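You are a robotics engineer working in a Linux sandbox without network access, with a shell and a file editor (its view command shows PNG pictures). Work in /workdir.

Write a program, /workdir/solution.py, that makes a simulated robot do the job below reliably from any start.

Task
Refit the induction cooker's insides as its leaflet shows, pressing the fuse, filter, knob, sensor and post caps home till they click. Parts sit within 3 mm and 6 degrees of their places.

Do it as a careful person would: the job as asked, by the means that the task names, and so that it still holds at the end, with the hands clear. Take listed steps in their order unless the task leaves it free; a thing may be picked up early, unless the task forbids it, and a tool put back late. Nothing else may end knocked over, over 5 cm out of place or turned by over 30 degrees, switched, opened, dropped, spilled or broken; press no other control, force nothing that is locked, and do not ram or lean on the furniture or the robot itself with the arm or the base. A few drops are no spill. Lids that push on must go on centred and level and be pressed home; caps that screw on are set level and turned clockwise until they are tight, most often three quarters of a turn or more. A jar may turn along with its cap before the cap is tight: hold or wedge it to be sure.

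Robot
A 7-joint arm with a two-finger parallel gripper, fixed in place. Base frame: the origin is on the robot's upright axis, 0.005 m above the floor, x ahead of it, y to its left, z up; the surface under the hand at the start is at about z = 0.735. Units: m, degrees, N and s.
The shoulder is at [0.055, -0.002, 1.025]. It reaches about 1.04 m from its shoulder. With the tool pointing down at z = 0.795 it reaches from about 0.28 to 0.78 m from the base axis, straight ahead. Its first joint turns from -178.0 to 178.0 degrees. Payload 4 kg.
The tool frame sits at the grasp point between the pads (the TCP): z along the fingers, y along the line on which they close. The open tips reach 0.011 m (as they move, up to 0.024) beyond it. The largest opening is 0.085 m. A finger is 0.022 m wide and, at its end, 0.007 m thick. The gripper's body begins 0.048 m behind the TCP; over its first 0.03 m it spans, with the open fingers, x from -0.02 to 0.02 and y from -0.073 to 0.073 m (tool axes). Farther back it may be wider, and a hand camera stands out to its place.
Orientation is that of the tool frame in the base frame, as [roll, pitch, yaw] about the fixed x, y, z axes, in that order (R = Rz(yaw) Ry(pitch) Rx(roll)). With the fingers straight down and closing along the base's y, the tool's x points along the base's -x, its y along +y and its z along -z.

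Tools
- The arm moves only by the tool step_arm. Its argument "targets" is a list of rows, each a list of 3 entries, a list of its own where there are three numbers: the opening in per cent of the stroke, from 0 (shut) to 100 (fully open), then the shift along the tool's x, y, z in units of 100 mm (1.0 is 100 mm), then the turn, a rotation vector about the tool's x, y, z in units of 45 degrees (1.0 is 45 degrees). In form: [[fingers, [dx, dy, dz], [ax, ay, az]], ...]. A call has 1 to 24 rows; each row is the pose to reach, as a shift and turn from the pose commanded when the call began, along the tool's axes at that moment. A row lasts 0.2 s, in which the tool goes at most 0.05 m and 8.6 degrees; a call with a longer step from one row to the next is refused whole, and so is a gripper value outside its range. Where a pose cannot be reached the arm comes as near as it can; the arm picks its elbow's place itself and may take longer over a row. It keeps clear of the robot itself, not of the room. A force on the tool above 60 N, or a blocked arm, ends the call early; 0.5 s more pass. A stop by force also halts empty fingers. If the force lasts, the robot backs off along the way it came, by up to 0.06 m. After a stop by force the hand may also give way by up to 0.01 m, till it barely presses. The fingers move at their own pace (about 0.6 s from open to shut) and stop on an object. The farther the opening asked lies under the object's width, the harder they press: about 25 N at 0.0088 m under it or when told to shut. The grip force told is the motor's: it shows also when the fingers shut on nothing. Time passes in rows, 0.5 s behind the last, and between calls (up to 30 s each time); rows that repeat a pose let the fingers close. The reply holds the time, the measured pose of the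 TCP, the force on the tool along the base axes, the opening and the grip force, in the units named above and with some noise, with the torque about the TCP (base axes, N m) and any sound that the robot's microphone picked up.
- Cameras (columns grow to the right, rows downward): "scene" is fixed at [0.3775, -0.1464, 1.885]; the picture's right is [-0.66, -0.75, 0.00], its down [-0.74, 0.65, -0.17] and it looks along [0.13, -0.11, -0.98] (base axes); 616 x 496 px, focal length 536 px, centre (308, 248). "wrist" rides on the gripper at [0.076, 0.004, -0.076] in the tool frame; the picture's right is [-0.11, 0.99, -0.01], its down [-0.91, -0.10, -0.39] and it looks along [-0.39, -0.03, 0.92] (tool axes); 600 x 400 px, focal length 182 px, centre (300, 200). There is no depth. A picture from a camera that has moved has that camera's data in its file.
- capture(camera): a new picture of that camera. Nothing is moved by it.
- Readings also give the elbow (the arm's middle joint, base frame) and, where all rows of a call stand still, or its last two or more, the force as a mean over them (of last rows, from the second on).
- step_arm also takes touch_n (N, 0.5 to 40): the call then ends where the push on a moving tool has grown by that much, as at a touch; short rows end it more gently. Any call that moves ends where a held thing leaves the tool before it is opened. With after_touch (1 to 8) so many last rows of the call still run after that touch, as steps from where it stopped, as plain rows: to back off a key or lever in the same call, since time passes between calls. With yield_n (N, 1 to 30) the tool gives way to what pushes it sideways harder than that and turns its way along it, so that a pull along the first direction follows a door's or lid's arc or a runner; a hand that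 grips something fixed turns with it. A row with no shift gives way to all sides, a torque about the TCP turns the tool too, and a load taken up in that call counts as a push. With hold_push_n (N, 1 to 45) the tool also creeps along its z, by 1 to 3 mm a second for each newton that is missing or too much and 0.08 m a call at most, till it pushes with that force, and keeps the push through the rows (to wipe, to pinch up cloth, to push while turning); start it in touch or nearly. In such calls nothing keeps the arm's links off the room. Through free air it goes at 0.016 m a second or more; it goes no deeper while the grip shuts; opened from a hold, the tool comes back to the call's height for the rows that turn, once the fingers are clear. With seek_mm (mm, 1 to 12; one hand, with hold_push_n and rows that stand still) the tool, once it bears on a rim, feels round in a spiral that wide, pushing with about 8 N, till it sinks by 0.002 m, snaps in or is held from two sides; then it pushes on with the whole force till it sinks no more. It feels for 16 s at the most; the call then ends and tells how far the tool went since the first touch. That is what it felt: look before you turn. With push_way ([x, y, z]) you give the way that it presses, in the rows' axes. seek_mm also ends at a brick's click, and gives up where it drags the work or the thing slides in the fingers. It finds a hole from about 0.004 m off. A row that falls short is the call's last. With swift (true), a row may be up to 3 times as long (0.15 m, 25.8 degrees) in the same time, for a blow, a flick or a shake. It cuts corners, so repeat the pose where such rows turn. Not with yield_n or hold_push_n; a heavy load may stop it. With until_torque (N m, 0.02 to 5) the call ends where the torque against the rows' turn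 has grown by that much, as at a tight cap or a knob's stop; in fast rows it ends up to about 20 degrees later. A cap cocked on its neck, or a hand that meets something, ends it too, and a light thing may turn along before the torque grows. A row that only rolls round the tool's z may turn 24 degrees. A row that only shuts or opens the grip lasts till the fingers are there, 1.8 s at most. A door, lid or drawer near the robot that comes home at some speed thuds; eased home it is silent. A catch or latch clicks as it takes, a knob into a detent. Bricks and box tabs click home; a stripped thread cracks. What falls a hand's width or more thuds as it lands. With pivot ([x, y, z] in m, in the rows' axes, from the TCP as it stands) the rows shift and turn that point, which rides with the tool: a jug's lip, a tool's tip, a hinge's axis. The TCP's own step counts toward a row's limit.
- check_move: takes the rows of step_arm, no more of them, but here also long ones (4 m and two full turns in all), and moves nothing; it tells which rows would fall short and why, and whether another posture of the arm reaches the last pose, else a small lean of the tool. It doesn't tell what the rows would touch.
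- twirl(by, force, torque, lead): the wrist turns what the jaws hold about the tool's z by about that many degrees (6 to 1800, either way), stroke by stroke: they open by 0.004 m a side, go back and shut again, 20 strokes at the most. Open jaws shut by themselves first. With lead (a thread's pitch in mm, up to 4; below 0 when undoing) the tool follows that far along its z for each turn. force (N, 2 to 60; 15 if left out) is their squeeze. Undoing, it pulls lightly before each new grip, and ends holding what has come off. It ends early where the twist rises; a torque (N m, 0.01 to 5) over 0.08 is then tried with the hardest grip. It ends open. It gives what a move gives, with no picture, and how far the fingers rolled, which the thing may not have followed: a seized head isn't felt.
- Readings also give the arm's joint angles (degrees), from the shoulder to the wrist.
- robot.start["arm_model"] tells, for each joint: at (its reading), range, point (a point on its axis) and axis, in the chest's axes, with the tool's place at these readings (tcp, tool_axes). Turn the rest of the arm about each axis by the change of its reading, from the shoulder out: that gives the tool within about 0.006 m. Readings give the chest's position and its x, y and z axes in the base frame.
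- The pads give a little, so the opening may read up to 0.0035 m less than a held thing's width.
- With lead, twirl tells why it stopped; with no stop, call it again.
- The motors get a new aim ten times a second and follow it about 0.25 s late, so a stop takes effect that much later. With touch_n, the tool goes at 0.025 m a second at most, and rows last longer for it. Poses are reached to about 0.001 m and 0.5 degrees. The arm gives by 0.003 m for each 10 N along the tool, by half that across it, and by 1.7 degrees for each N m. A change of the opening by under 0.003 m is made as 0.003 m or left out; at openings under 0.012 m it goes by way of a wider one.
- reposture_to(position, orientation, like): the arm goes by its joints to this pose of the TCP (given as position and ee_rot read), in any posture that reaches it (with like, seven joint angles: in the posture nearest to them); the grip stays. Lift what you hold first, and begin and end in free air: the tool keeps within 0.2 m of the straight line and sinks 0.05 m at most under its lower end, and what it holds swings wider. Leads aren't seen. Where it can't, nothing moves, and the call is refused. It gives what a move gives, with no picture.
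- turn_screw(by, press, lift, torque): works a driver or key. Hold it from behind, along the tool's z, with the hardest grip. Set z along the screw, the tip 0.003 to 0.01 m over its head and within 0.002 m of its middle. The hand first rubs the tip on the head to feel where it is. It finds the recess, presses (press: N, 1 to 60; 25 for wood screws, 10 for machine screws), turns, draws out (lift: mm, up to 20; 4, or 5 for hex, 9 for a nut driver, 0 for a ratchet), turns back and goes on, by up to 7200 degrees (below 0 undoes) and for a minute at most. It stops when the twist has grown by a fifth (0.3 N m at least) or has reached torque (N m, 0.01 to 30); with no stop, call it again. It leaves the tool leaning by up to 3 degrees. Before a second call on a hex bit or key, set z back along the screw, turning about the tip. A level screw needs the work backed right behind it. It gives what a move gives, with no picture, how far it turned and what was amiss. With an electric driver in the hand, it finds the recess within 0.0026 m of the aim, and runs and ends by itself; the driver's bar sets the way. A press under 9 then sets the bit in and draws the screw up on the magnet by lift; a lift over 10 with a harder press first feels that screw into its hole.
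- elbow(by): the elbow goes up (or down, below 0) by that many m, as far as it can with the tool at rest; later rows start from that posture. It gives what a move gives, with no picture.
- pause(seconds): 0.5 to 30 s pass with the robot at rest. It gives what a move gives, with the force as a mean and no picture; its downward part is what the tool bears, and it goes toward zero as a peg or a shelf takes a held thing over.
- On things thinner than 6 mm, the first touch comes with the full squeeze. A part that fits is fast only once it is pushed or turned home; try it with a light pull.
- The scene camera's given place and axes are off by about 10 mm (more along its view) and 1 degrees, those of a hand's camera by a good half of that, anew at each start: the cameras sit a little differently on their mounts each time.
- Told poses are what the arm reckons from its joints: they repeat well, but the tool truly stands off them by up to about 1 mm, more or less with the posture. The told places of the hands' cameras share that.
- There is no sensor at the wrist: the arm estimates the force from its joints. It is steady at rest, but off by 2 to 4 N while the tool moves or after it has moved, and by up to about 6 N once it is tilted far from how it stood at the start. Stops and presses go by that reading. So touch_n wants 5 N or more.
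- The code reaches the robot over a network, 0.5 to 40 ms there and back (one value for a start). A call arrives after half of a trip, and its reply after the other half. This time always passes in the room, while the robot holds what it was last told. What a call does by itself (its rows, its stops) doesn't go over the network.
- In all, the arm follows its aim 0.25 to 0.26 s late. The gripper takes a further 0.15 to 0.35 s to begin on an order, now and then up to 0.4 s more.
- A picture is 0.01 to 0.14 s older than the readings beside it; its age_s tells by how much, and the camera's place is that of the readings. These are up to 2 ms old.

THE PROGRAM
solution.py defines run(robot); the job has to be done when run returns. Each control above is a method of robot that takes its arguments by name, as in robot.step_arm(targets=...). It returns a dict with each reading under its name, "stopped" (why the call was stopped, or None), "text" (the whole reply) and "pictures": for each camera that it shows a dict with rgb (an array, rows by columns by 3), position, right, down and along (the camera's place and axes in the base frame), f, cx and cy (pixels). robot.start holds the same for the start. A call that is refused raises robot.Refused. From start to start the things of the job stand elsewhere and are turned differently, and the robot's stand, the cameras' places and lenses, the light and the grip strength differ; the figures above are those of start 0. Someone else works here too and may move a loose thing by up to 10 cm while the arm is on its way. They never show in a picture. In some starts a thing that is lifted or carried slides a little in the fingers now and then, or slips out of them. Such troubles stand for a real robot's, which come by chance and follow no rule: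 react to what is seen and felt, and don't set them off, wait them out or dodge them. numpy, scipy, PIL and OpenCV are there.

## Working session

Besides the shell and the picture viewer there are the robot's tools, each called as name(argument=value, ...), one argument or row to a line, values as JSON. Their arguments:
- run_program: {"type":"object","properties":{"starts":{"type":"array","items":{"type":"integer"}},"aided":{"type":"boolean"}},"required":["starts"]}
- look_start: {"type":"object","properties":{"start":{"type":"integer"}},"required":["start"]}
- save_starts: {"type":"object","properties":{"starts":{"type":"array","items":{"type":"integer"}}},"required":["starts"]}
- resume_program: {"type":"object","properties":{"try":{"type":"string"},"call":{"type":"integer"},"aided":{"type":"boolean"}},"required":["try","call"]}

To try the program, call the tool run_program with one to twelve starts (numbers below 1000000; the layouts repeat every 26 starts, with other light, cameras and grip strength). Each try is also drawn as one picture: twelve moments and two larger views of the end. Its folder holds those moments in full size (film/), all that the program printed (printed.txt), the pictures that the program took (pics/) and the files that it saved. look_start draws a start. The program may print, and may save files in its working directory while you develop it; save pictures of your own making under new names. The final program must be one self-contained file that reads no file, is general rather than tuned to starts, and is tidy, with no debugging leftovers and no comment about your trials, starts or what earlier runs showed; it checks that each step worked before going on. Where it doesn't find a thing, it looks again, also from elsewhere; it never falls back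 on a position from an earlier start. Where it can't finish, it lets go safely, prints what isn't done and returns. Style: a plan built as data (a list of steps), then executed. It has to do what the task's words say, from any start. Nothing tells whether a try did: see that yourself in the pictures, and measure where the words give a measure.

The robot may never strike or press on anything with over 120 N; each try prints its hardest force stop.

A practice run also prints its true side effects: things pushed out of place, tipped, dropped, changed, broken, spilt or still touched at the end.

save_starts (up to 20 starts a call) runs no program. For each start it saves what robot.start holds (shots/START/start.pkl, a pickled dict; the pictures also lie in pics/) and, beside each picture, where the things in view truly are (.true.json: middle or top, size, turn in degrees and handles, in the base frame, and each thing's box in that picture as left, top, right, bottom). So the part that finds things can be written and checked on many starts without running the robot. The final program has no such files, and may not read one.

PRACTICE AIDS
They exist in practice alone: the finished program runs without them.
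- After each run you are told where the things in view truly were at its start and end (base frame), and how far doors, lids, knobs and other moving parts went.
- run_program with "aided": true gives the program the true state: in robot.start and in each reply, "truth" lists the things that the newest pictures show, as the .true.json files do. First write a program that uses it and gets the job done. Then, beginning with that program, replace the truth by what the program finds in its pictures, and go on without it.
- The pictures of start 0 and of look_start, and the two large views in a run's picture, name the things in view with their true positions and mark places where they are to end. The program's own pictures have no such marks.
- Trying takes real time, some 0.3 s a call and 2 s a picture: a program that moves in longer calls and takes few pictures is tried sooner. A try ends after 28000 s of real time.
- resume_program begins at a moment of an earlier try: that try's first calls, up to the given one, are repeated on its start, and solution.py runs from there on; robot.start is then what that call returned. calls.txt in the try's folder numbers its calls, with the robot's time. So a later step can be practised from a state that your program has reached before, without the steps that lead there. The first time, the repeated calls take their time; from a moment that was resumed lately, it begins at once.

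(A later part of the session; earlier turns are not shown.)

```bash
cd /workdir && sed -n 1,400p src/f_job.py
```

```text
# ---------------------------------------------------------------- what stands on the table

# A hold: the tool's pose in the part's frame, the width it grips, the opening on the way there, and how awkward it is.
Hold = namedtuple("Hold", "tool width opening cost")
LARGEST_FIRST = (COIL, POWER_BOARD, DISPLAY, FAN, FILTER, FUSE, HEAT_SINK, KNOB, SLEEVE, CAP, SENSOR)
ON_SIDE = [turned(y=90), turned(y=-90), turned(x=90), turned(x=-90)]


def resting(kind, scale, turn=np.eye(4)):
    """A body, turned so, with its foot on the origin."""
    body = Body(kind, turn, scale)
    return body.posed(shifted(turn, -body.foot))


def rests(kind, scale):
    """The ways in which a kind of part can lie, upright first."""
    turns = [np.eye(4)]
    if kind.weight == 1 and kind is not FUSE:
        turns += ON_SIDE[::4 if kind.period < 180 else 2] + [turned(x=180)] * (kind is not SLEEVE)
    return [resting(kind, scale, turn) for turn in turns]


def symmetries(kind):
    rolls = (0, -10, 10, -18, 18, -23, 23) if kind is FUSE else (0,)
    return [at(yaw=yaw) @ turned(x=roll) for roll in rolls for yaw in range(0, 360, kind.period)]


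def plain_stances(grip):
    """Ways for the pads to stand on a grip, as (height, lean, shift along them, depth), no lower than it allows."""
    for lean in range(-60, 61, 6):
        sine = abs(np.sin(np.radians(lean)))
        along = max(0, 11 - 2 / (sine + 1e-6))
        if abs(lean) >= grip.lean:
            yield grip.z + (11 - along) * sine, lean, np.sign(lean) * along, 0


@lru_cache(None)
def holds(kind, scale, fallen):
    """The holds on a kind of part, the handiest first; one that has fallen may be taken from any side."""
    found, part = [], Body(kind, np.eye(4), scale)
    for grip in kind.grips:
        extra = 12 * (grip.width != kind.grips[0].width)
        grip = Grip(*np.multiply(grip, (scale, scale, scale, 1, scale, 1)))
        stances = [(*stance, 10, extra) for stance in plain_stances(grip)]
        if fallen and kind.weight == 1:
            stances += [(max(grip.z + 2, part.middle[2]), lean, along, depth, 6, extra + 60 + abs(along) - 2 * depth)
                        for lean, along, depth in grid(range(-180, 180, 15), (-7, 0, 7), (0, 2.5, 5))]
        for height, lean, along, depth, margin, cost in stances:
            tools = [at(grip.x, grip.y, height, grip.yaw + flip) @ turned(x=180) @ turned(y=lean)
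                     @ at(along, 0, depth - fingertip(grip.width)) for flip in (-90, 90)]
            found += [Hold(tool, grip.width, grip.width + margin, cost + abs(lean)) for tool in tools
                      if hand(tool, round(grip.width + margin)).gap(part, 2) > 0.7]
    return sorted(found, key=lambda hold: hold.cost)


def squared_up(where, hold, kind):
    """A part's pose in the tool frame once the closing pads have centred it and laid its faces flat."""
    if kind.period != ROUND and kind is not COIL:
        tip = at(z=fingertip(hold.width))
        where = tip @ turned(*np.degrees(np.cross((where @ hold.tool)[:3, 1], (0, 1, 0)))) @ inv(tip) @ where
    return shifted(where, (0, -apply(where @ hold.tool, fingertip(hold.width) * UP)[1], 0))


class Bench:
    """The things on the table as they were last seen: the cooker, the loose parts and the fixtures."""

    def __init__(self):
        self.table, self.scale, self.strength = 740, 1.0, STRENGTH
        self.cooker, self.loose, self.fixtures = [], [], []
        self.decoys, self.snags, self.ground = [], [], []

    @property
    def leaflets(self):
        return [b for b in self.fixtures if b.kind is LEAFLET]

    def others(self, *bodies):
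        return [b for b in self.cooker + self.loose + self.fixtures if b not in bodies]

    def seat(self, step):
        host = next(b for b in self.cooker if b.kind is step.host)
        return host.pose @ at(*step.seat[:3, 3] * self.scale)

    def seats(self, step):
        return [self.seat(step) @ turn for turn in symmetries(step.kind)]

    def missing(self, kind):
        return sum(step.kind is kind for step in PLAN) - sum(b.kind is kind for b in self.others())

    def whole_cooker(self):
        """The cooker as one body, in its own frame."""
        back = inv(self.cooker[0].frame)
        solids = [solid for b in self.cooker for solid in moved(back @ b.frame, *b.shape.solids)]
        return Body(CHASSIS._replace(shape=Shape(solids)), np.eye(4), self.scale)

    def sight_cooker(self, view, held):
        """Correct the cooker's pose from a picture, also if it was moved far; False if it is not to be seen there."""
        chassis, others = self.cooker[0], held + self.loose
        fits = [fit(self.cooker, [view], (3, 3, 0.5, 0.02, 0.02, 1), others)]
        if fits[0].support < 0.43:
            search = Search([view], others + self.fixtures)
            finds = search.find(self.whole_cooker(), partial(disc, chassis.foot, 160), 3)
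            fits += [Fit(find.body.pose @ inv(chassis.pose), find.support - 0.05) for find in finds[:1]]
        move, support = max(fits, key=lambda trial: trial.support)
        note('cooker', apply(move, chassis.middle) - chassis.middle, turn_of(move)[2], *[f.support for f in fits])
        if support > 0.33:
            for body in self.cooker:
                body.pose = move @ body.pose
        return support > 0.33

    def surfaces(self, area, step):
        """The spots of an area, each lifted onto the cooker where that stands."""
        spots = area(step)
        for body in self.cooker:
            spots[:, 2] = np.maximum(spots[:, 2], plumb(body, spots[:, :2])[0])
        return spots

    def doubt(self, part, expected, views):
        """How much better than usual so many views have to show a part at this pose: clutter and print deceive."""
        clutter = (0.3 * any(part.is_near(b, 3) for b in self.cooker)
                   + 0.5 * any(part.is_near(b, 12) for b in self.leaflets))
        return (part.kind.doubt + 0.1 * (not part.is_level) + 0.04 * (1 - part.pose[:, 2] @ expected.pose[:, 2])
                + clutter / views / part.kind.weight)

    def candidates(self, search, expected, area, any_way_up, count, finds=()):
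        """What pictures show in an area of a part like the expected one, the best first."""
        guises = rests(expected.kind, self.scale)[:None if any_way_up else 1]
        if expected.kind is FUSE:
            guises = [resting(LOADED_CRADLE, self.scale)] + guises * any_way_up
        area = partial(self.surfaces, area) if any_way_up else area
        finds = chain(finds, *(search.find(guise, area, count) for guise in guises))
        return best_first(find._replace(score=find.score - self.doubt(find.body, expected, len(search.views)))
                          for find in finds if not any(map(find.body.overlaps, search.known)))

    def mark_ground(self, body):
        """Where something has stood, there is table."""
        self.ground.append(body.corners[body.corners[:, 2] < self.table + 8, :2])

    def adopt(self, body):
        self.mark_ground(body)
        if body.kind is LOADED_CRADLE:
            self.fixtures.append(Body(CRADLE, body.pose, self.scale))
            body = Body(FUSE, body.pose @ at(z=FUSE_HEIGHT * self.scale), self.scale)
        self.loose.append(body)
        return body

    def forget(self, part):
        self.loose.remove(part)
        if part.kind is FUSE:
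            self.fixtures = [b for b in self.fixtures if not (b.kind is CRADLE and b.is_near(part, 2))]

    def letdowns(self, part):
        """How often a part was sought in vain at this spot."""
        return sum(norm(part.middle - spot) < 20 for spot in self.decoys)

    def survey(self, view, kinds=LARGEST_FIRST, any_way_up=False, least=1.0):
        """Adopt the missing parts of these kinds that a picture shows well enough."""
        search, area = Search([view], self.others()), partial(sector, self.table)
        for kind in filter(self.missing, kinds):
            finds = self.candidates(search, resting(kind, self.scale), area, any_way_up, 30 // kind.weight)
            for find in best_first(f._replace(score=f.score - 0.15 * self.letdowns(f.body)) for f in finds):
                if self.missing(kind) and find.score > least and not any(map(find.body.overlaps, search.known)):
                    note('survey', kind.name, np.array(find[1:3]), find.body.middle, find.body.pose[2, :3])
                    self.adopt(find.body)
                    search.add(find.body)

    def review(self, view):
        """Find those parts anew that a picture no longer shows where they were; the latest is left to a close look."""
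        for part in self.loose[:-1]:
            if Search([view], self.others(part)).judge(part, part.play).score < 0.6:
                self.forget(part)
        self.survey(view)

    def find_leaflet(self, search):
        area = partial(sector, self.table, radii=(550, 1200))
        for find in search.find_any_size(LEAFLET, np.arange(0.88, 1.2, 0.04), area)[:1]:
            note('leaflet', np.array(find[1:3]), find.body.middle, find.body.scale)
            self.fixtures = [b for b in self.fixtures if b.kind is not LEAFLET] + [find.body]
            self.mark_ground(find.body)

    def room(self, part, view):
        """A function that tells how far points on the table are from anything but this part."""
        xs = ys = np.arange(-1200, 1200, 4)
        cells, backdrop = grid(xs, ys, [self.table]), Backdrop(view, self.others())
        pixels = project(view.camera(), cells).reshape(len(ys), -1, 2)
        strange = norm(sample(backdrop.unexplained, pixels) * (0.6, 1, 1), axis=2) > 0.2
        taken = strange & (sample(backdrop.background, pixels)[..., 3] > 9e4) | ~view.shows(pixels)
        taken = cv2.morphologyEx(np.uint8(taken), cv2.MORPH_OPEN, np.ones((3, 3)))
        for body in self.others(part):
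            cv2.fillConvexPoly(taken, cv2.convexHull(np.int32((body.corners[:, :2] - xs[0]) / 4)), 1)
        distances = 4 * cv2.distanceTransform(1 - taken, cv2.DIST_L2, 3)
        return lambda points: sample(distances, (points[..., :2] - xs[0]) / 4)

    def rate(self, hold, part, where):
        """The cost of having a hold on a part at this pose."""
        tool = where @ hold.tool
        if max(stretch(tool), stretch(raised(tool, 40)) - 5) > REACH or tool[2, 2] > -0.42 or abs(tool[2, 1]) > 0.6:
            return np.inf
        hands = [hand(tool, round(opening)) for opening in (hold.width, hold.opening)]
        if min(h.foot[2] for h in hands) < self.table + 0.8:
            return np.inf
        room = min(h.gap(b, 20) - 12 if b.kind is LEAFLET else h.gap(b, 8) for h in hands for b in self.others(part))
        if room < 0.7:
            return np.inf
        _, _, _, roll, _, inward = polar(tool)
        overload = max(0, strain(tool, part.kind.weight * self.scale ** 3) - self.strength)
        snags = sum(norm((tool - T)[:3, 3]) < 25 and norm(turn_of(inv(T) @ tool)) < 20 for T in self.snags)
        twist = abs(roll) / 40 + 2 * max(0, abs(roll) - 160) + max(0, inward) + 150 * abs(tool[2, 1])
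        reach = max(0, stretch(tool) - 680) / 3 + max(0, 380 - stretch(tool))
        return 40 / room + 8 * snags ** 2 + 30 * overload + twist + reach

    def best_pose(self, hold, part, poses):
        return min(((self.rate(hold, part, T), T) for T in poses), key=lambda choice: choice[0], default=(np.inf, None))

    def choose(self, part, options, goal_lists):
        """The best hold that serves both where the part lies and at a goal, and the first list that has such a goal.

        The frame of a symmetric part is turned to suit that hold.
        """
        starts = [part.pose @ T for T in symmetries(part.kind)]
        here = lru_cache(None)(lambda k: self.best_pose(options[k], part, starts))
        for goals in filter(None, goal_lists):
            least, best = np.inf, None
            for k, hold in enumerate(options):
                if hold.cost + 10 < least and hold.cost + here(k)[0] + 5 < least:
                    cost = hold.cost + here(k)[0] + self.best_pose(hold, part, goals)[0]
                    if cost < least:
                        least, best = cost, k
            note('hold', least, len(goals), best is not None and (options[best][1:], polar(here(best)[1] @ options[best].tool)))
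            if best is not None:
                part.pose = here(best)[1]
                return options[best], goals
        return None, None

    def pressing(self, part, tool):
        """The pose of the shut hand on top of a part: upright if it can be, and turned little from this tool pose."""
        choices = []
        for lean in range(-42, 43, 6):
            tip = turned(x=180) @ turned(y=lean) @ at(11 * np.sign(lean), 0, -fingertip(0))
            for turn in range(-180, 180, 180 if part.kind is FUSE else 30):
                top = at(*part.middle[:2], part.corners[:, 2].max(), heading(tool[:, 0]) + turn)
                choices.append((self.rate(Hold(tip, 0, 0, 0), part, top) + abs(lean) + abs(turn) / 10, top @ tip))
        note('pressing', min(c[0] for c in choices))
        cost, goal = min(choices, key=lambda choice: choice[0])
        if cost == np.inf:
            raise Trouble(f"the fingers cannot get at the {part.kind.name}")
        return goal

    def laid(self, rest, room):
        """For each turn about the upright, a good pose on the bare table for a part that rests so."""
        spots = sector(self.table, 10, (380, 820))
        spots = spots[Delaunay(np.vstack(self.ground)).find_simplex(spots[:, :2]) >= 0]
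        radii = norm((spots - SHOULDER)[:, :2], axis=1)
        effort = ((radii - 540) / 25) ** 2 + norm(spots - self.cooker[0].foot, axis=1) / 30
        poses = []
        for body in (rest.posed(at(yaw=yaw) @ rest.pose) for yaw in range(0, 360, 15)):
            clear = room(spots[:, None] + apply(body.frame, body.shape.sparse[::3])).min(1)
            best = np.argmin(effort + 600 / np.clip(clear - 4, 1e-3, 60))
            if clear[best] > 6:
                turns = range(0, 1 if rest.is_upright else 360, max(rest.kind.period, 90))
                poses += [shifted(body.pose, spots[best]) @ at(yaw=turn) for turn in turns]
        return poses

    def graded(self, part, poses, goals, fallen=False):
        """Lists of those poses from which a part goes on to one of the goals, the easiest first."""
        onward = [(hold.cost + self.best_pose(hold, part, goals)[0], hold)
                  for hold in holds(part.kind, self.scale, fallen)]
        costs = [min([np.inf] + [cost + self.rate(hold, part, T) for cost, hold in onward if cost < np.inf])
                 for T in poses]
        return [[T for T, cost in zip(poses, costs) if cost < limit] for limit in (50, 70, 100, 150, np.inf)]

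    def layings(self, step, part, view):
        """Lists of poses on the table for a part; the more easily it goes on from there to its seat, the earlier."""
        room = self.room(part, view)
        upright, *fallen = (self.laid(rest, room) for rest in rests(part.kind, self.scale))
        direct = self.graded(part, upright, self.seats(step))
        yield from direct
        yield from self.graded(part, upright, direct[-1])
        yield upright
        yield [raised(T, 4) for T in upright]  # the fingertips may reach a little under a part that is turned over
        for poses in self.graded(part, sum(fallen, []), upright[::2], True) + fallen:
            yield [raised(T, 4) for T in poses]


# ---------------------------------------------------------------- skills

HOME = from_polar(-45, 420, 1030)
PARKED = from_polar(-110, 330, 1080)
TOUR = [from_polar(azimuth, 560, 930, roll) for azimuth in (-90, -65, -40, -15, 10) for roll in (-90, 90)]
# Views of the chassis: the hand's roll, lean, height over the table and distance from the middle.
CHASSIS_VIEWS = ((-160, 0, 190, 70), (-150, -25, 130, -10), (-70, 0, 130, 60),
                 (0, 20, 140, 110), (70, 0, 130, 60), (150, -25, 130, -10))
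# Close looks at a part: the hand's rolls, how far around it is sought and the score that it needs.
LOOKS = (((0,), 25, 1.1), ((0, -75, 75), 150, 1.0))
SIZES = np.arange(0.87, 1.16, 0.03)
NUDGES = ((0, 0), (0, 0), (1.2, 0), (-1.2, 0), (0, 1), (0, -1), (2.4, 0), (-2.4, 0))
PRESSES = (16, 26, 33, 39, 45, 45)
SLIDE_SPREAD = (0.5, 0.5, 1.2)
SIGHT_ERROR = 0.35
ATTEMPTS = 12
BORNE_OUT = 0.28


class Fitter:
    """Carries out the steps of the plan."""

    def __init__(self, robot):
        self.robot, self.arm, self.bench = robot, Arm(robot), Bench()
        self.scene, self.wrist = Camera(), Camera()
        self.step = self.held = self.hold = self.grip_support = None
        self.aim, self.mishaps = HOME, 0
        self.upset = False  # the step's part has been touched, so it may lie anyhow
        self.balked = False  # it would not click, so it is to be set in anew

    # ---- moving

    def in_hand(self, tool=None):
        return [self.held.posed((self.arm.pose if tool is None else tool) @ self.held.pose)] if self.held else []

    def moving(self, tool):
        opening = self.arm.opening if self.held else min(self.arm.opening, self.arm.asked)
        return [hand(tool, round(opening)), *self.in_hand(tool)]

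    def aloft(self, tool):
        """The tool pose raised till the hand and its load pass over the cooker and the parts."""
        top = max([self.bench.table] + [b.corners[:, 2].max() for b in self.bench.cooker + self.bench.loose])
        return raised(tool, max(0, top + 14 - min(b.foot[2] for b in self.moving(tool))))

    def is_free(self, tool):
        bodies, leaflets = (hand(tool, round(self.arm.asked)), *self.moving(tool)), self.bench.leaflets
        return stretch(tool) < REACH + 4 and not any(a.is_near(b, 15) for a in bodies for b in leaflets)

    def pulled_in(self, tool):
        place = polar(tool)
        place[1] = max(place[1], 300)
        while not self.is_free(from_polar(*place)) and place[1] > 350:
            place[1] -= 5
        return from_polar(*place)

    def move(self, goal, pace, **options):
        if not self.arm.line(goal, pace, **options):
            raise Trouble(f"the arm fell short ({self.arm.stopped})")

    def rise(self):
        goal = self.aloft(self.arm.pose)
        if goal[2, 3] > self.arm.pose[2, 3] + 4:
            self.move(goal, 15)

    def travel(self, goal):
        """Go up, then round the robot to above the goal, clear of the leaflet."""
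        self.rise()
        first, last = self.arm.polar, polar(self.pulled_in(self.aloft(goal)))
        for radius in (None, 600, 500, 400):
            stops = [first, *(np.r_[p[0], min(p[1], radius), p[2:]] for p in (first, last) if radius), last]
            poses = [T for a, b in zip(stops, stops[1:]) for T in sweep(a, b, 25 if self.held else 42)]
            if all(map(self.is_free, poses[2:])):
                break
        if not self.arm.follow([self.aloft(T) for T in poses]):
            raise Trouble(f"the arm was stopped on its way ({self.arm.stopped})")

    def straighten(self):
        """Bring the arm back into its usual posture, high up and near the robot."""
        self.rise()
        azimuth, _, _, roll, _, _ = here = self.arm.polar
        self.arm.follow(sweep(here, np.array([azimuth, *polar(HOME)[1:3], roll, 0, 0]), 42))
        note('straighten', self.arm.joints)
        for goal in (HOME, PARKED, from_polar(20, 420, 1030), from_polar(-45, 550, 1000)):
            with suppress(self.robot.Refused):
                self.arm.reposture(goal)
                break

    # ---- looking

    def look(self):
        self.arm.pause()
        picture = self.robot.capture(camera="wrist")["pictures"]["wrist"]
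        return View(picture, self.wrist, hand(self.arm.pose, self.arm.opening))

    def overview(self):
        self.travel(PARKED)
        return View(self.robot.capture(camera="scene")["pictures"]["scene"], self.scene)

    def lookouts(self):
        """Pictures of the table: from the fixed camera, then from the hand at one place after another."""
        yield self.overview()
        for place in TOUR:
            self.travel(place)
            yield self.look()

    def calibrate(self, view):
        """Find the chassis in a picture and view it from all round; True if the views agree."""
        bench = self.bench
        learn_table(view, bench.table)
        search = Search([view])
        finds = search.find_any_size(CHASSIS, SIZES, partial(sector, bench.table))
        if not finds or finds[0].score < 0.7:
            return False
        bench.cooker = [rough := finds[0].body]
        note('rough', np.array(finds[0][1:3]), rough.middle, rough.scale)
```

```bash
cd /workdir && sed -n 400,770p src/f_job.py
```

```text
        note('rough', np.array(finds[0][1:3]), rough.middle, rough.scale)
        if not bench.fixtures:
            bench.find_leaflet(search)
        views = []
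        for roll, lean, height, back in CHASSIS_VIEWS:
            middle = at(*rough.foot + height * UP, heading(rough.middle - SHOULDER) + roll)
            self.travel(middle @ at(-back) @ turned(x=180) @ turned(y=lean))
            views.append(self.look())
        learn_table(views[0], bench.table)
        for view in views[::-1]:
            lens_from_fingers(views)
            for find in Search([view]).find_any_size(CHASSIS, SIZES, partial(disc, rough.foot, 140))[:1]:
                chassis, support = lens_from_chassis(views, find.body)
                note('calibration', self.wrist.lens, chassis.pose[:3, 3], turn_of(chassis.pose), chassis.scale, support)
                if support > 0.36:
                    bench.cooker, bench.table, bench.scale = [chassis], chassis.pose[2, 3], chassis.scale
                    learn_cast(views[0], bench.others())
                    return True
        return False

    def get_ready(self):
        """Measure the cameras, the table's height and the parts' size on the chassis; then find the parts."""
        bench = self.bench
        self.arm.reposture(HOME)
        self.arm.asked = STROKE
        if not any(map(self.calibrate, chain((self.overview() for _ in range(2)), self.lookouts()))):
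            raise Trouble("the chassis was not found")
        view = self.overview()
        bench.mark_ground(bench.cooker[0])
        lens_from_known(view, bench.cooker[0])
        note('scene lens', self.scene.lens)
        bench.find_leaflet(Search([view], bench.cooker))
        learn_cast(view, bench.others())
        bench.survey(view)

    def look_at(self, spot, roll=0, aside=0):
        self.arm.asked = STROKE
        if self.arm.is_twisted:
            self.straighten()
        above = at(*spot + 70 * UP, heading(spot - SHOULDER) + roll)
        self.travel(above @ at(-10 if roll and not aside else -45, aside) @ turned(x=180) @ turned(y=12))
        return self.look()

    def locate(self, kind):
        """A loose part of this kind: a known one, or else one from new pictures."""
        bench, views = self.bench, []

        def known():
            return next((b for b in bench.loose[::-1] if b.kind is kind), None)

        if not known():
            self.arm.asked = STROKE
            for view in self.lookouts():
                views.append(view)
                bench.survey(view, [kind], self.upset)
                if known():
                    break
        for view in views:
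            if not known():
                bench.survey(view, [kind], True, 0.8)
        if not known():
            bench.decoys.clear()
            raise Trouble(f"the {kind.name} was not found")
        return known()

    def inspect(self, part):
        """Go over a loose part and find it from close by; if it may have moved or fallen, from three sides."""
        bench, views, fallen = self.bench, [], self.upset or not part.is_upright
        bench.forget(part)
        for rolls, radius, least in LOOKS[bool(self.mishaps or fallen):]:
            views += [self.look_at(part.foot, roll) for roll in rolls[len(views):]]
            area = partial(disc, np.r_[part.middle[:2], bench.table], radius)
            finds = bench.candidates(Search(views, bench.others()), part, area, fallen, 6)
            for find in finds[:1]:
                note('inspect', np.array(find[:3]), find.body.middle - part.middle, find.body.pose[2, :3], true_offset(find.body, np.eye(3)))
                if find.score > least - 0.02 * self.mishaps and find.support > BORNE_OUT:
                    return bench.adopt(self.examine(find.body, part) if fallen else find.body)
        bench.decoys.append(part.middle)
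        raise Trouble(f"the {part.kind.name} is not where it was seen")

    def examine(self, part, expected):
        """Look at a part aslant from four sides, to tell just how it lies."""
        bench = self.bench
        views = [self.look_at(part.foot, roll, aside) for roll, aside in grid((-45, 45), (-115, 115))]
        area = partial(disc, np.r_[part.middle[:2], bench.table], 10)
        search = Search(views, bench.others())
        for find in bench.candidates(search, expected, area, True, 3, [search.judge(part, part.play)])[:1]:
            part = find.body
            note('examine', np.array(find[:3]), part.pose[2, :3], true_offset(part, np.eye(3)))
        return right_end_up(part, views, bench.others()) if part.kind in (KNOB, CAP) else part

    def track_part(self, part, views):
        bench = self.bench
        part.pose = fit([part], views, part.play, bench.others(part)).move @ part.pose
        support = fit([part], views[-1:], [0.01] * 6, bench.others(part), stages=((1,),)).support
        note('track', part.middle, support)
        if support < BORNE_OUT:
            raise Trouble(f"the {part.kind.name} does not lie as it was seen")

    def track_cooker(self, view):
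        """Find the cooker in this view or else from elsewhere; True if it stands where it stood."""
        chassis, tool = self.bench.cooker[0], self.arm.pose
        before = chassis.corners
        if not any(self.bench.sight_cooker(v, self.in_hand()) for v in chain([view], self.lookouts())):
            raise Trouble("the cooker was not found again")
        return self.arm.pose is tool and norm(chassis.corners - before, axis=1).max() < 6

    def track_held(self, view):
        """Follow the part as it slides in the fingers; if it hangs askew, it has to be taken anew."""
        tool, others, (part,) = self.arm.pose, self.bench.others(), self.in_hand()
        level = at(yaw=heading(tool[:, 1]) - 90)
        if part.kind is COIL:  # its round hub may roll between the pads
            for along, windows in ((0.01, (8, 6, 4, 3)), (0.2, (2, 1.5, 1))):
                part.pose = fit([part], [view], (along, *[0.01] * 4, 5), others, level, [windows]).move @ part.pose
        move, support = None, -1
        for sunk in (at(z=-depth) for depth in (0, 3, 6, 9)):
            trial = fit([part.posed(sunk @ part.pose)], [view], (0.01, 0.01, 2.5, 0.01, 3, 0.01), others, level)
            if trial.support > min(1.35 * support, support + 0.12):
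                move, support = trial.move @ sunk, trial.support
        slide, tilt = apply(move, part.middle) - part.middle, norm(turn_of(move))
        note('held', slide[2], tilt, support, self.grip_support, self.arm.opening, true_offset(part, level[:3, :3]))
        leeway = 1 + 0.2 * self.mishaps
        if leeway * support < 0.45 * self.grip_support or tilt > leeway * (2.5 + 130 / part.radius):
            raise Trouble(f"the {part.kind.name} has slid in the fingers")
        if norm(slide) < 2.5:  # one view cannot tell a slight shift downward from one along the pads
            across = unit(np.cross(part.middle - view.eye, tool[:3, 1]))
            likely = np.square(SLIDE_SPREAD) * across
            slide = likely * (slide @ across) / (likely @ across + SIGHT_ERROR ** 2)
        self.held.pose = inv(tool) @ shifted(part.pose, slide)

    # ---- handling

    def pick(self, part, hold):
        arm, bench = self.arm, self.bench
        arm.asked, self.aim = min(STROKE, hold.width + 30), part.pose @ hold.tool
        self.travel(self.aim)
        views = [self.look()]
        self.track_part(part, views)
        arm.asked = hold.opening
        self.move(raised(part.pose @ hold.tool, 26), 15)
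        views.append(self.look())
        self.track_part(part, views)
        self.move(part.pose @ hold.tool, 4, touch_n=10)
        self.track_part(part, [views[-1], self.look()])
        self.upset = True
        arm.set_opening(0)
        note('width', arm.opening, hold.width)
        if not -4 < arm.opening - hold.width < 2.5:
            arm.set_opening(hold.opening)
            raise Trouble(f"the fingers did not close on the {part.kind.name}")
        bench.loose.remove(part)
        self.hold, self.held = hold, part.posed(squared_up(inv(arm.pose) @ part.pose, hold, part.kind))
        self.grip_support = fit(self.in_hand(), [self.look()], [0.3] * 6, bench.others()).support
        self.lift_off()

    def lift_off(self):
        """Lift the part; where the stretched arm is too weak for that, first draw it nearer."""
        arm, bench, ground = self.arm, self.bench, self.arm.pose[2, 3]
        arm.line(raised(arm.pose, 12), 4)
        for _ in range(12):
            if arm.pose[2, 3] > ground + 6:
                return
            load = strain(arm.pose, self.held.kind.weight * bench.scale ** 3)
            if load < STRENGTH - 5:
                break
            bench.strength = min(bench.strength, load - 1)
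            nearer = from_polar(*arm.polar - (0, 12, 0, 0, 0, 0))
            if any(a.is_near(b, 3) for a in self.moving(nearer) for b in bench.others()):
                break
            arm.line(nearer, 4)
        self.release()
        raise Trouble("the part could not be lifted")

    def release(self):
        """Let go of the part where it is, and draw the fingers off it."""
        (part,) = self.in_hand()
        self.arm.set_opening(self.hold.opening)
        self.held = None
        self.bench.loose.append(part)
        self.move(raised(self.arm.pose, 28), 6)

    def put_aside(self, layings):
        """Put the part down on the table, as nearly upright as the hold allows."""
        arm = self.arm
        choices = (self.bench.best_pose(self.hold, self.held, poses) for poses in layings)
        goal = next((T @ inv(self.held.pose) for cost, T in choices if cost < np.inf), None)
        if goal is None:
            raise Trouble(f"there is no room to put the {self.held.kind.name} down")
        note('aside', polar(goal), (goal @ self.held.pose)[2, :3])
        self.travel(goal)
        self.move(raised(goal, 20), 12)
        for _ in range(3):  # the force reading is rough, so an early touch counts only if it recurs
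            if arm.lower(goal) < 2:
                break
        self.held.pose = inv(arm.pose) @ goal @ self.held.pose
        self.release()

    def fetch(self, step):
        """Take up the step's part with a hold that suits its seat, if need be after setting it down anew."""
        bench = self.bench
        for _ in range(5):
            part = self.inspect(self.locate(step.kind))
            if part.is_upright or part.kind is FUSE:
                hold, _ = bench.choose(part, holds(part.kind, bench.scale, False), [bench.seats(step)])
                if hold:
                    return self.pick(part, hold)
            layings = bench.layings(step, part, self.overview())
            hold, poses = bench.choose(part, holds(part.kind, bench.scale, self.upset), layings)
            if not hold:
                bench.forget(part)
                bench.decoys.append(part.middle)
                break
            self.pick(part, hold)
            self.put_aside([poses])
        raise Trouble(f"the hand cannot get at the {step.kind.name}")

    def set_in(self, step, goal):
        """Lower the part by touch, and push it on where it sticks; True if it has gone in."""
        arm = self.arm
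        height = arm.lower(goal)
        if step.click == CLIPPED:
            arm.press(PRESSES[:2 + self.mishaps])
        elif 2.5 < height < step.entry * self.bench.scale - 1:
            arm.push(12, rub=4)
            height = arm.pose[2, 3] - goal[2, 3]
            note('rubbed', (arm.pose - goal)[:3, 3], arm.force)
            arm.ease()
        if arm.opening < 0.5 * self.hold.width:
            raise Trouble(f"the {step.kind.name} slipped out")
        return arm.clicked if step.click == CLIPPED else height < (4 if step.click else 2.5)

    def insert(self, step):
        """Line the part up over its seat by sight and set it in, if need be a little to one side."""
        bench, entry = self.bench, step.entry * self.bench.scale

        def tool(height):
            return bench.seat(step) @ at(z=height) @ turn @ inv(self.held.pose)

        for _ in range(3):
            cost, seat = bench.best_pose(self.hold, self.held, bench.seats(step))
            if cost == np.inf:
                raise Trouble("the hold does not suit the seat")
            turn, self.aim = inv(bench.seat(step)) @ seat, seat @ self.hold.tool
            self.travel(tool(entry + 12))
            self.track_held(view := self.look())
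            if self.track_cooker(view):
                break
        if not any(self.arm.line(tool(entry + 7), 5, touch_n=force) for force in (10, 12, 14)):
            raise Trouble("something is in the way")
        for nudge in NUDGES:
            self.track_held(view := self.look())
            if not self.track_cooker(view):
                raise Trouble("the cooker has moved")
            aside = at(yaw=heading(self.arm.pose[:, 0]))[:3, :2] @ nudge
            self.move(shifted(tool(entry + 3), aside), 3)
            if self.set_in(step, shifted(tool(0), aside)):
                return
            self.move(tool(entry + 7), 4)
        raise Trouble(f"the {step.kind.name} does not go into its seat")

    def press_home(self, part):
        """Press on the part with the shut fingertips, harder and harder, till it clicks."""
        arm, bench = self.arm, self.bench
        goal = bench.pressing(part, arm.pose)
        arm.set_opening(0)
        if norm(turn_of(inv(arm.pose) @ goal)) > 3:
            self.travel(goal)
        for rub in (0, 6):
            self.move(raised(goal, 9), 6)
            arm.lower(goal)
            arm.press(PRESSES, rub)
            arm.line(raised(arm.pose, 28), 5)
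            if arm.clicked:
                return
        self.balked = True
        raise Trouble(f"the {part.kind.name} did not click")

    def find_seated(self, step, from_here):
        """The step's part, if a view shows it on its seat; one that has yet to click may sit a little higher."""
        bench, lift = self.bench, 2 if step.click and not self.arm.clicked else 0.2
        views = (self.look_at(bench.seat(step)[:3, 3], roll) for roll in (0, 70))
        for view in chain([self.look()] if from_here else [], views):
            self.track_cooker(view)
            part = Body(step.kind, bench.seat(step), bench.scale)
            elsewhere = [b for b in bench.loose if b.kind is not step.kind or not b.is_near(part, 1)]
            search = Search([view], bench.cooker + elsewhere)
            turning = (1, 1, 1, 1, 1, 0.001 if part.period == ROUND else 1)
            close, free = (search.judge(part, np.multiply(spread, turning))
                           for spread in ((0.5, 0.5, lift, 0.01, 0.01, 0.2), 3))
            off = norm(free.body.corners - part.corners, axis=1).max()
            note('seated', close.body.middle - part.middle, off, close.likeness, free.support, close.support)
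            if (close.likeness > 0.45 and (close.support > BORNE_OUT or step.kind is CAP)
                    and (off < 3 + lift or close.support > 0.72 * free.support)):
                part.pose[:2] = close.body.pose[:2]
                bench.loose = elsewhere + [part]
                return part
        return None

    def check_seated(self, step):
        if part := self.find_seated(step, True):
            return part
        raise Trouble(f"the {step.kind.name} does not sit in its place")

    def empty_hand(self):
        """After a mishap: put down what the hand still holds, or note where it fell, and go up."""
        bench = self.bench
        self.arm.pause()
        for part in self.in_hand():
            if self.arm.opening < 0.5 * self.hold.width:
                self.held = None
                bench.loose.append(part.posed(raised(part.pose, bench.table - part.foot[2])))
            else:
                self.put_aside(bench.layings(self.step, self.held, self.overview()))
        self.rise()

    def attempt(self, step):
        """Bring the step's part onto its seat, unless it is there already, and press it home if it clicks."""
        arm, bench = self.arm, self.bench
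        self.empty_hand()
        part = self.upset and not self.balked and self.find_seated(step, False)
        self.balked = False
        if not part:
            if self.mishaps > 1:
                self.track_cooker(view := self.overview())
                bench.review(view)
            self.fetch(step)
            arm.clicked = False
            self.insert(step)
            self.release()
            part = self.check_seated(step)
        if step.click and not arm.clicked:
            self.press_home(part)
            arm.set_opening(self.hold.opening)
            part = self.check_seated(step)
        bench.loose.remove(part)
        bench.cooker.append(part)

    def carry_out(self, step):
        self.step, self.upset, self.arm.clicked = step, False, False
        self.bench.decoys, self.bench.snags = [], []
        for self.mishaps in range(ATTEMPTS):
            self.aim = HOME
            try:
                return self.attempt(step)
            except (Trouble, self.robot.Refused) as trouble:
                note('TROUBLE', trouble)
                print(f"Mishap: {trouble}.")
                self.bench.snags.append(self.aim)
        raise Trouble(f"the {step.kind.name} could not be fitted")

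    def withdraw(self):
        with suppress(Trouble, self.robot.Refused):
            self.empty_hand()
        with suppress(Trouble, self.robot.Refused):
            self.travel(PARKED)


def run(robot):
    fitter, steps = Fitter(robot), list(PLAN)
    try:
        fitter.get_ready()
        while steps:
            note('=====', steps[0].kind.name)
            fitter.carry_out(steps[0])
            steps.pop(0)
        print("All parts are fitted.")
    except (Trouble, robot.Refused) as trouble:
        print(f"Stopped, as {trouble}. Not done: {', '.join(step.kind.name for step in steps)}.")
    fitter.withdraw()
```

```bash
cd /workdir && cat src/a_geom.py src/b_models.py
```

```text
"""Refit the insides of an induction cooker in the order of its leaflet.

Every part has a solid model that is fitted to the edges in the cameras' pictures: on the table, in the
fingers and in its seat.  The job is the list PLAN, which run() works through step by step.
Lengths are in mm, angles in degrees and forces in N; poses are 4x4 matrices.
"""
from collections import namedtuple
from contextlib import suppress
from copy import copy
from functools import lru_cache, partial
from itertools import chain

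import cv2
import numpy as np
from numpy.linalg import inv, norm
from scipy.interpolate import NearestNDInterpolator
from scipy.spatial import Delaunay
from scipy.spatial.distance import cdist
from scipy.spatial.transform import Rotation


class Trouble(Exception):
    """A step did not go as planned."""


# ---------------------------------------------------------------- poses

UP = np.array([0, 0, 1.0])


def pose(shift=(0, 0, 0), turn=(0, 0, 0)):
    """A pose from a shift and a rotation vector."""
    T = np.eye(4)
    T[:3, :3] = cv2.Rodrigues(np.radians(np.array(turn, float)))[0]
    T[:3, 3] = shift
    return T


def at(x=0, y=0, z=0, yaw=0):
    return pose((x, y, z), (0, 0, yaw))


def turned(x=0, y=0, z=0):
    return pose(turn=(x, y, z))


def turn_of(T):
    return Rotation.from_matrix(T[:3, :3]).as_rotvec(degrees=True)


def apply(T, points):
    return np.asarray(points) @ T[:3, :3].T + T[:3, 3]


def shifted(T, by):
    return pose(by) @ T


def unit(v):
    return v / np.maximum(norm(v, axis=-1, keepdims=True), 1e-9)


def heading(v):
    return np.degrees(np.arctan2(v[1], v[0]))


def angle(u, v):
    return np.degrees(np.arccos(np.clip(np.dot(u, v), -1, 1)))


def wrap(a, period=360):
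    return (a + period / 2) % period - period / 2


def project(P, points):
    """Pixels of points under a 3x4 projection; what lies behind the camera lands far outside."""
    q = apply(P, points)
    return q[..., :2] / np.maximum(q[..., 2:], 1e-3)


# ---------------------------------------------------------------- solid models

Solid = namedtuple("Solid", "bottom top colour")


def prism(outline, z0, z1, colour, top=None):
    """A convex solid over a counter-clockwise outline; with no height, it is a mark on a face."""
    rings = [np.c_[ring, np.full(len(outline), float(z))]
             for ring, z in ((outline, z0), (outline if top is None else top, z1))]
    return Solid(*rings, colour)


def arc(x, y, r, first=0, last=345, n=24):
    a = np.radians(np.linspace(first, last, n))
    return np.c_[x + r * np.cos(a), y + r * np.sin(a)]


def box(x, y, length, width, z0, z1, colour, corner=0):
    signs = ((1, 1), (-1, 1), (-1, -1), (1, -1))
    outline = [arc(x + sx * (length / 2 - corner), y + sy * (width / 2 - corner), corner,
                   90 * k, 90 * k + 90, 4 if corner else 1) for k, (sx, sy) in enumerate(signs)]
    return prism(np.vstack(outline), z0, z1, colour)


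def rod(x, y, r, z0, z1, colour, top_r=None, n=24):
    rings = [arc(x, y, radius * (1 + 3.3 / n ** 2), 0, 360 - 360 / n, n) for radius in (r, top_r or r)]
    return prism(rings[0], z0, z1, colour, rings[1])


def moved(T, *solids):
    return [Solid(apply(T, s.bottom), apply(T, s.top), s.colour) for s in solids]


class Shape:
    """A union of convex solids, with points sampled along its edges."""

    def __init__(self, solids, spacing=1.0):
        self.solids, self.spacing = solids, spacing
        self.planes, edges = [], []
        for bottom, top, _ in solids:
            up = unit(np.cross(bottom, np.roll(bottom, -1, 0)).sum(0))
            is_mark = np.allclose(bottom, top)
            top = top + up * 0.02 * is_mark
            sides = unit(np.cross(np.roll(bottom, -1, 0) - bottom, top - bottom))
            self.planes.append(np.c_[np.vstack([sides, up, -up]),
                                     np.r_[(sides * bottom).sum(1), up @ top[0], -up @ bottom[0]]])
            for k in range(len(bottom)):
                edges.append((top[k - 1], top[k], up, up if is_mark else sides[k - 1]))
                if not is_mark:
                    edges.append((bottom[k - 1], bottom[k], -up, sides[k - 1]))
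                    edges.append((bottom[k], top[k], sides[k - 1], sides[k]))
        edges = np.array(edges)
        lengths = norm(edges[:, 1] - edges[:, 0], axis=1)
        along = np.interp(np.arange(spacing / 2, lengths.sum(), spacing), np.r_[0, lengths.cumsum()],
                          np.arange(len(lengths) + 1))
        first, last, self.face_a, self.face_b = edges[np.minimum(along.astype(int), len(edges) - 1)].swapaxes(0, 1)
        self.points = first + (last - first) * (along % 1)[:, None]
        self.tangents = unit(last - first)
        self.creased = abs((self.face_a * self.face_b).sum(1) - 0.9) > 0.09999
        self.rank = np.arange(len(along)) * 0.618034 % 1
        self.sparse = self.points[::max(1, round(2 / spacing))]
        corners = [np.vstack(s[:2]) for s in solids]
        self.boxes = np.array([(c.min(0), c.max(0)) for c in corners])
        self.centres = np.array([c.mean(0) for c in corners])
        self.radii = np.array([norm(c - c.mean(0), axis=1).max() for c in corners])
        self.corners = np.vstack(corners)
        self.low, self.high = self.corners.min(0), self.corners.max(0)
        self.middle = (self.low + self.high) / 2

    def cast(self, eye, rays):
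        """The first hit of each ray eye + t * ray: its t, the solid's number (-1: none) and the face's normal."""
        depth, solid, normal = np.full(len(rays), np.inf), np.full(len(rays), -1), np.zeros((len(rays), 3))
        to_centre = self.centres - eye
        near = (to_centre @ unit(rays).T) ** 2 > ((to_centre ** 2).sum(1) - self.radii ** 2)[:, None]
        for k in np.flatnonzero(near.any(1)):
            index, planes = np.flatnonzero(near[k]), self.planes[k]
            slope = rays[index] @ planes[:, :3].T + 1e-12
            t = (planes[:, 3] - planes[:, :3] @ eye) / slope
            entries = np.where(slope < 0, t, 0)
            enter = entries.max(1)
            hit = (enter > 0) & (enter < np.where(slope > 0, t, np.inf).min(1)) & (enter < depth[index])
            index = index[hit]
            depth[index], solid[index], normal[index] = enter[hit], k, planes[entries[hit].argmax(1), :3]
        return depth, solid, normal

    def gap(self, points, limit):
        """How far the nearest of the points stays from the shape (below 0: inside), up to limit."""
        points = points[((points > self.low - limit) & (points < self.high + limit)).all(1)]
        near = ((points > self.boxes[:, :1] - limit) & (points < self.boxes[:, 1:] + limit)).all(2)
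        return min([limit] + [(points[inside] @ planes[:, :3].T - planes[:, 3]).max(1).min()
                              for planes, inside in zip(self.planes, near) if inside.any()])


# ---------------------------------------------------------------- the cooker's parts, at nominal size

COLOURS = dict(table=(146, 129, 99), black=(48, 45, 41), slate=(68, 65, 59), white=(212, 204, 186), green=(52, 90, 52),
               lime=(58, 142, 72), navy=(58, 76, 110), blue=(72, 108, 150), red=(175, 54, 48), yellow=(190, 158, 36),
               copper=(110, 50, 18), brass=(150, 115, 36), wood=(135, 94, 56), metal=(160, 155, 141), hole=(36, 33, 30),
               grey=(100, 98, 90))
POSTS = ((-88, 33), (88, 33), (0, -81))
COIL_Y = 9
FIN_PITCH = 6.89
FUSE_HEIGHT = 13.2
BOTH = (-1, 1)


def pin(x, y, r, z0, z1, taper):
    return [rod(x, y, r, z0, z1 - taper, "metal", n=16), rod(x, y, r, z1 - taper, z1, "metal", 0.6 * r, n=16)]


def eyelet(x, y):
    return [rod(x, y, 4.75, 2, 2, "white"), rod(x, y, 3, 2.02, 2.02, "hole")]


def underside(r, colour):
    return moved(turned(x=180), rod(0, 0, r, 0, 0, colour))


def chassis_shape():
    solids = [box(0, 0, 240, 280, 4, 8, "slate"), box(0, 138.6, 240, 2.8, 8, 29.7, "slate"),
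              box(0, -138.6, 234.4, 2.8, 8, 16.7, "slate"), box(0, 0, 160, 200, 0, 4, "slate")]
    solids += [rod(x, y, 5.4, 8, 14, "slate", n=16) for x in (-85, 0, 85) for y in (58, 118)]
    solids += [box(x, -117, 3.6, 23.6, 8, 13.8, "slate") for x in (-35, 45)]
    for k in BOTH:
        solids += [box(118.6 * k, -1.4, 2.8, 277.2, 8, 23.7, "slate"), rod(68 * k, -117, 5.4, 8, 14, "slate", n=16),
                   box(55 + 24.45 * k, -35, 2.1, 28.8, 8, 17, "white"),
                   box(55, -35 + 15.45 * k, 51, 2.1, 8, 17, "white")]
        solids += pin(85 * k, 58, 2.5, 14, 23, 2) + pin(68 * k, -117, 2.5, 14, 23, 2)
        solids += pin(-55 + 22.5 * k, -35 + 22.5 * k, 2, 8, 22, 1.5)
    for x, y in POSTS:
        solids += [rod(x, y, 6.9, 8, 18, "slate", n=16)] + pin(x, y, 3.5, 18, 60, 3)
    return Shape(solids)


def power_board_shape():
    solids = [box(0, 0, 190, 80, 0, 2, "green"), box(12, 18, 29.6, 17.6, 2, 27.3, "black"),
              box(12, -16, 29.6, 17.6, 2, 27.3, "black"), rod(62, 19, 13.6, 2, 16.4, "copper"),
              box(-48, -21, 11.8, 9.8, 2, 12.6, "yellow"), box(-71, -20.2, 17.7, 7.6, 2, 5.3, "black"),
              rod(-28, -22, 3, 2, 13.6, "metal", n=16), rod(85.8, 25.7, 4.6, 2, 16.6, "metal", n=16),
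              rod(85.6, 7.5, 3.3, 2, 13.8, "metal", n=16)]
    for k in BOTH:
        solids += eyelet(85 * k, -30) + pin(-50 + 33 * k, 16, 1.9, 2, 13.6, 1.5)
        solids += [box(58 + 14 * k, -16, 5.8, 10.4, 2, 6.4, "brass"), box(58 + 21.1 * k, -16, 2.6, 7, 2, 11, "brass")]
        solids += [box(58 + 14 * k, -16 + 6.5 * j, 5.8, 2.6, 2, 13, "brass") for j in BOTH]
    return Shape(solids)


def display_board_shape():
    solids = [box(0, 0, 150, 30, 0, 2, "navy"), box(-8, 0, 41.7, 17.6, 2, 15.9, "metal"),
              box(-8, 0, 41.6, 17.5, 15.9, 15.9, "black"), box(45, 0, 11.6, 11.6, 2, 8, "metal"),
              rod(45, 0, 2.9, 8, 17, "metal", n=16), rod(45, 0, 2.9, 17, 19, "metal", 2, n=16)]
    for k in BOTH:
        solids += eyelet(68 * k, 0) + [box(-47.5 + 6.5 * k, 0, 5.5, 5.5, 2, 5, "metal")]
    return Shape(solids)


def coil_shape():
    solids = [rod(0, 0, 74.9, 0, 4.7, "black", n=48), rod(0, 0, 70, 4.7, 8, "copper", n=48),
              rod(0, 0, 22.5, 8, 8, "black"), rod(0, 0, 15.9, 4.7, 17.6, "black"), rod(0, 0, 6.2, 17.6, 17.6, "hole")]
    for x, y in POSTS:
        r = np.hypot(x, y - COIL_Y)
        ear = prism(np.vstack([arc(r, 0, 10, -90, 90, 9), [(72, 10), (72, -10)]]), 0, 4.7, "black")
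        solids += moved(at(yaw=heading((x, y - COIL_Y))), ear, rod(r, 0, 4.1, 4.7, 4.7, "hole"))
    for a in range(30, 360, 60):
        solids += moved(at(yaw=a), box(45, 0, 58, 2.8, 8, 8.6, "black"))
    return Shape(solids)


def heat_sink_shape():
    return Shape([box(0, 0, 77.7, 35.9, 0, 3.9, "metal", 2)] + [rod(33 * k, 0, 2.5, 3.9, 3.9, "hole") for k in BOTH]
                 + [box(FIN_PITCH * (k - 3.5), 0, 1.5, 35.8, 3.9, 24.9, "metal") for k in range(8)])


def fan_shape():
    return Shape([box(0, 0, 55.8, 55.8, 0, 17.8, "black", 3.9), rod(0, 0, 24.9, 17.8, 17.8, "hole"),
                  rod(0, 0, 9, 17.82, 17.82, "red")]
                 + [rod(22.5 * k, 22.5 * j, 2.5, 17.8, 17.8, "hole") for k in BOTH for j in BOTH], 0.7)


def fuse_shape():
    return Shape(moved(turned(y=90), rod(0, 0, 4.8, -10, 10, "white"), rod(0, 0, 4.8, 10, 18.8, "metal"),
                       rod(0, 0, 4.8, -18.8, -10, "metal")), 0.5)


def cradle_shape():
    return Shape([box(0, 0, 50, 36, 0, 3.8, "wood")]
                 + [box(15 * k, 7 * j, 5.8, 2.7, 3.8, 13, "wood") for k in BOTH for j in BOTH])


def loaded_cradle_shape():
    return Shape(cradle_shape().solids + moved(at(z=FUSE_HEIGHT), *fuse_shape().solids))


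def sensor_shape():
    return Shape([rod(0, 0, 5.3, 0, 8.2, "metal"), rod(0, 0, 11, 8.2, 15.5, "white"),
                  rod(0, 0, 11, 15.5, 18, "white", 10.1), rod(0, 0, 6, 18, 18, "metal"), *underside(5.3, "white")], 0.5)


def filter_shape():
    return Shape([box(0, 0, 43.6, 25.7, 0, 23.8, "yellow")], 0.7)


def knob_shape():
    return Shape([rod(0, 0, 12.8, 0, 14.8, "red"), *underside(3.4, "hole")], 0.5)


def sleeve_shape():
    return Shape([rod(0, 0, 7.9, 0, 27.8, "blue"), rod(0, 0, 4, 27.8, 27.8, "hole")], 0.5)


def cap_shape():
    return Shape([rod(0, 0, 8.3, 0, 14.8, "lime"), *underside(4, "hole")], 0.5)


def leaflet_shape():
    rhombus = np.array([(-35, -12), (11, -27), (35, 12), (-10, 27)])
    card = [box(0, 150, 400, 290, -3, 0, "white"), box(113.5, 49, 56, 64, 0, 0, "black"),
            prism(1.3 * rhombus + (-38, 52), 0, 0, "black"), prism(rhombus + (-154, 213), 0, 0, "black")]
    card += [prism(rhombus + spot, 0, 0, "grey")
             for spot in ((-154, 45), (-154, 130), (0, 130), (77, 130), (-77, 213), (154, 213))]
    card += [box(*spot, 72, 58, 0, 0, "grey") for spot in ((-77, 130), (154, 130), (0, 213), (77, 213))]
    return Shape(moved(turned(x=59), *card), 2)


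def fingertip(opening):
    """How far the fingers reach beyond the TCP."""
    return np.sqrt(57.5 ** 2 - (opening / 2 - 5.7) ** 2) - 33.3


def plate(outline, half_width):
    """A piece of the gripper with this outline in the tool's y and z."""
    return moved(turned(y=90) @ at(yaw=90), prism(np.array(outline), -half_width, half_width, "black"))


def link(a, b, half_width, r=6):
    way = heading(b - a)
    return plate(np.vstack([arc(*b, r, way - 90, way + 90, 5), arc(*a, r, way + 90, way + 270, 5)]), half_width)


@lru_cache(100)
def hand_shape(opening):
    y, z = opening / 2, fingertip(opening)
    swing = heading((y - 5.7, z + 33.3)) - 57.3
    root, inner, outer, drive = np.array([(13, -77.9), (y + 7.9, z - 44.5), (y + 25.8, z - 50.6), (30.6, -83.9)])
    knuckle = arc(*drive, 32.1, swing, swing, 1)[0]
    finger = (plate([(y, z), (y, z - 37.2), (y + 6.6, z - 37.2), (y + 6.6, z)], 11)
              + plate([(y + 6, z - 6.9), (y + 6, z - 40), (y + 13.4, z - 40), (y + 13.1, z - 6.9)], 7.5)
              + link(inner, outer, 7.5) + link(inner, root, 12.2) + link(root + 0.66 * (inner - root), root, 17)
              + link(outer, knuckle, 12) + link(drive, knuckle, 10, 8))
    palm = [box(0, 0, 60, 76, -90, -63, "black", 16), rod(0, 0, 42, -150, -90, "black", n=12),
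            rod(0, 0, 50, -350, -150, "black", n=12)]
    cameras = [box(80, 0, 56, 56, -110, -52, "black"), box(55, 0, 60, 100, -200, -110, "black")]
    return Shape(finger + moved(at(yaw=180), *finger) + palm + cameras)


# ---------------------------------------------------------------- the job

# A grip: its middle, the lowest height for the fingertips, the direction they close in, the width they hold,
# and the least lean of the hand (upright pads could jam between the fuse's end caps).
Grip = namedtuple("Grip", "x y z yaw width lean", defaults=[0])
# A kind of part looks the same after a turn by its period; round parts are tried at every ROUND degrees.
# Its doubt is how much better than others it has to match a picture: it may have look-alikes, or the table's colour.
Kind = namedtuple("Kind", "name shape period grips weight doubt", defaults=[1, 0])
ROUND = 15

CHASSIS = Kind("chassis", chassis_shape(), 360, ())
LEAFLET = Kind("leaflet", leaflet_shape(), 360, ())
CRADLE = Kind("fuse rest", cradle_shape(), 180, ())
LOADED_CRADLE = Kind("fuse on its rest", loaded_cradle_shape(), 180, ())
POWER_BOARD = Kind("power board", power_board_shape(), 360,
                   (Grip(12, 1, 7, 90, 52), Grip(12, 18, 8, 0, 30), Grip(12, -16, 14, 0, 30)), 3)
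HEAT_SINK = Kind("heat sink", heat_sink_shape(), 180, (Grip(0, 0, 13, 90, 36), Grip(0, 0, 14.5, 0, 50)), doubt=-0.2)
FUSE = Kind("fuse", fuse_shape(), 180, (Grip(0, 0, -3.3, 90, 9.6, 18),))
FILTER = Kind("filter", filter_shape(), 180, (Grip(0, 0, 12, 90, 26), Grip(0, 0, 12, 0, 44)))
FAN = Kind("fan", fan_shape(), 90, (Grip(0, 0, 5, 90, 56),))
DISPLAY = Kind("display board", display_board_shape(), 360, (Grip(-5, 0, 4.5, 90, 18), Grip(-8, 0, 6.5, 0, 42)))
KNOB = Kind("knob", knob_shape(), ROUND, (Grip(0, 0, 3, 90, 25.6),))
SLEEVE = Kind("sleeve", sleeve_shape(), ROUND, (Grip(0, 0, 12, 90, 16),))
COIL = Kind("coil", coil_shape(), 360, tuple(Grip(0, 0, 9.8, yaw, 32) for yaw in range(0, 180, ROUND)), 8)
SENSOR = Kind("heat sensor", sensor_shape(), ROUND, (Grip(0, 0, 9.7, 90, 22),), doubt=0.1)
CAP = Kind("post cap", cap_shape(), ROUND, (Grip(0, 0, 3, 90, 16.6),))

# A step: the part, what it goes on, its seat there, the height above the seat at which they meet, and how it is
# made to click: not at all, pressed from above once it is let go, or clipped in while it is still held.
Step = namedtuple("Step", "kind host seat entry click")
LAID, PRESSED, CLIPPED = range(3)
PLAN = [
    Step(POWER_BOARD, CHASSIS, at(0, 88, 14), 9, LAID),
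    Step(HEAT_SINK, POWER_BOARD, at(-50, 16, 2), 12, LAID),
    Step(FUSE, POWER_BOARD, at(58, -16, 11.2), 7, CLIPPED),
    Step(FILTER, CHASSIS, at(55, -35, 8), 9, PRESSED),
    Step(FAN, CHASSIS, at(-55, -35, 8), 14, LAID),
    Step(DISPLAY, CHASSIS, at(0, -117, 14), 9, LAID),
    Step(KNOB, DISPLAY, at(45, 0, 9.1), 10, PRESSED),
    *[Step(SLEEVE, CHASSIS, at(x, y, 18), 42, LAID) for x, y in POSTS],
    Step(COIL, CHASSIS, at(0, COIL_Y, 46), 14, LAID),
    Step(SENSOR, COIL, at(0, 0, 9.6), 8, PRESSED),
    *[Step(CAP, CHASSIS, at(x, y, 51), 9, PRESSED) for x, y in POSTS],
]
```

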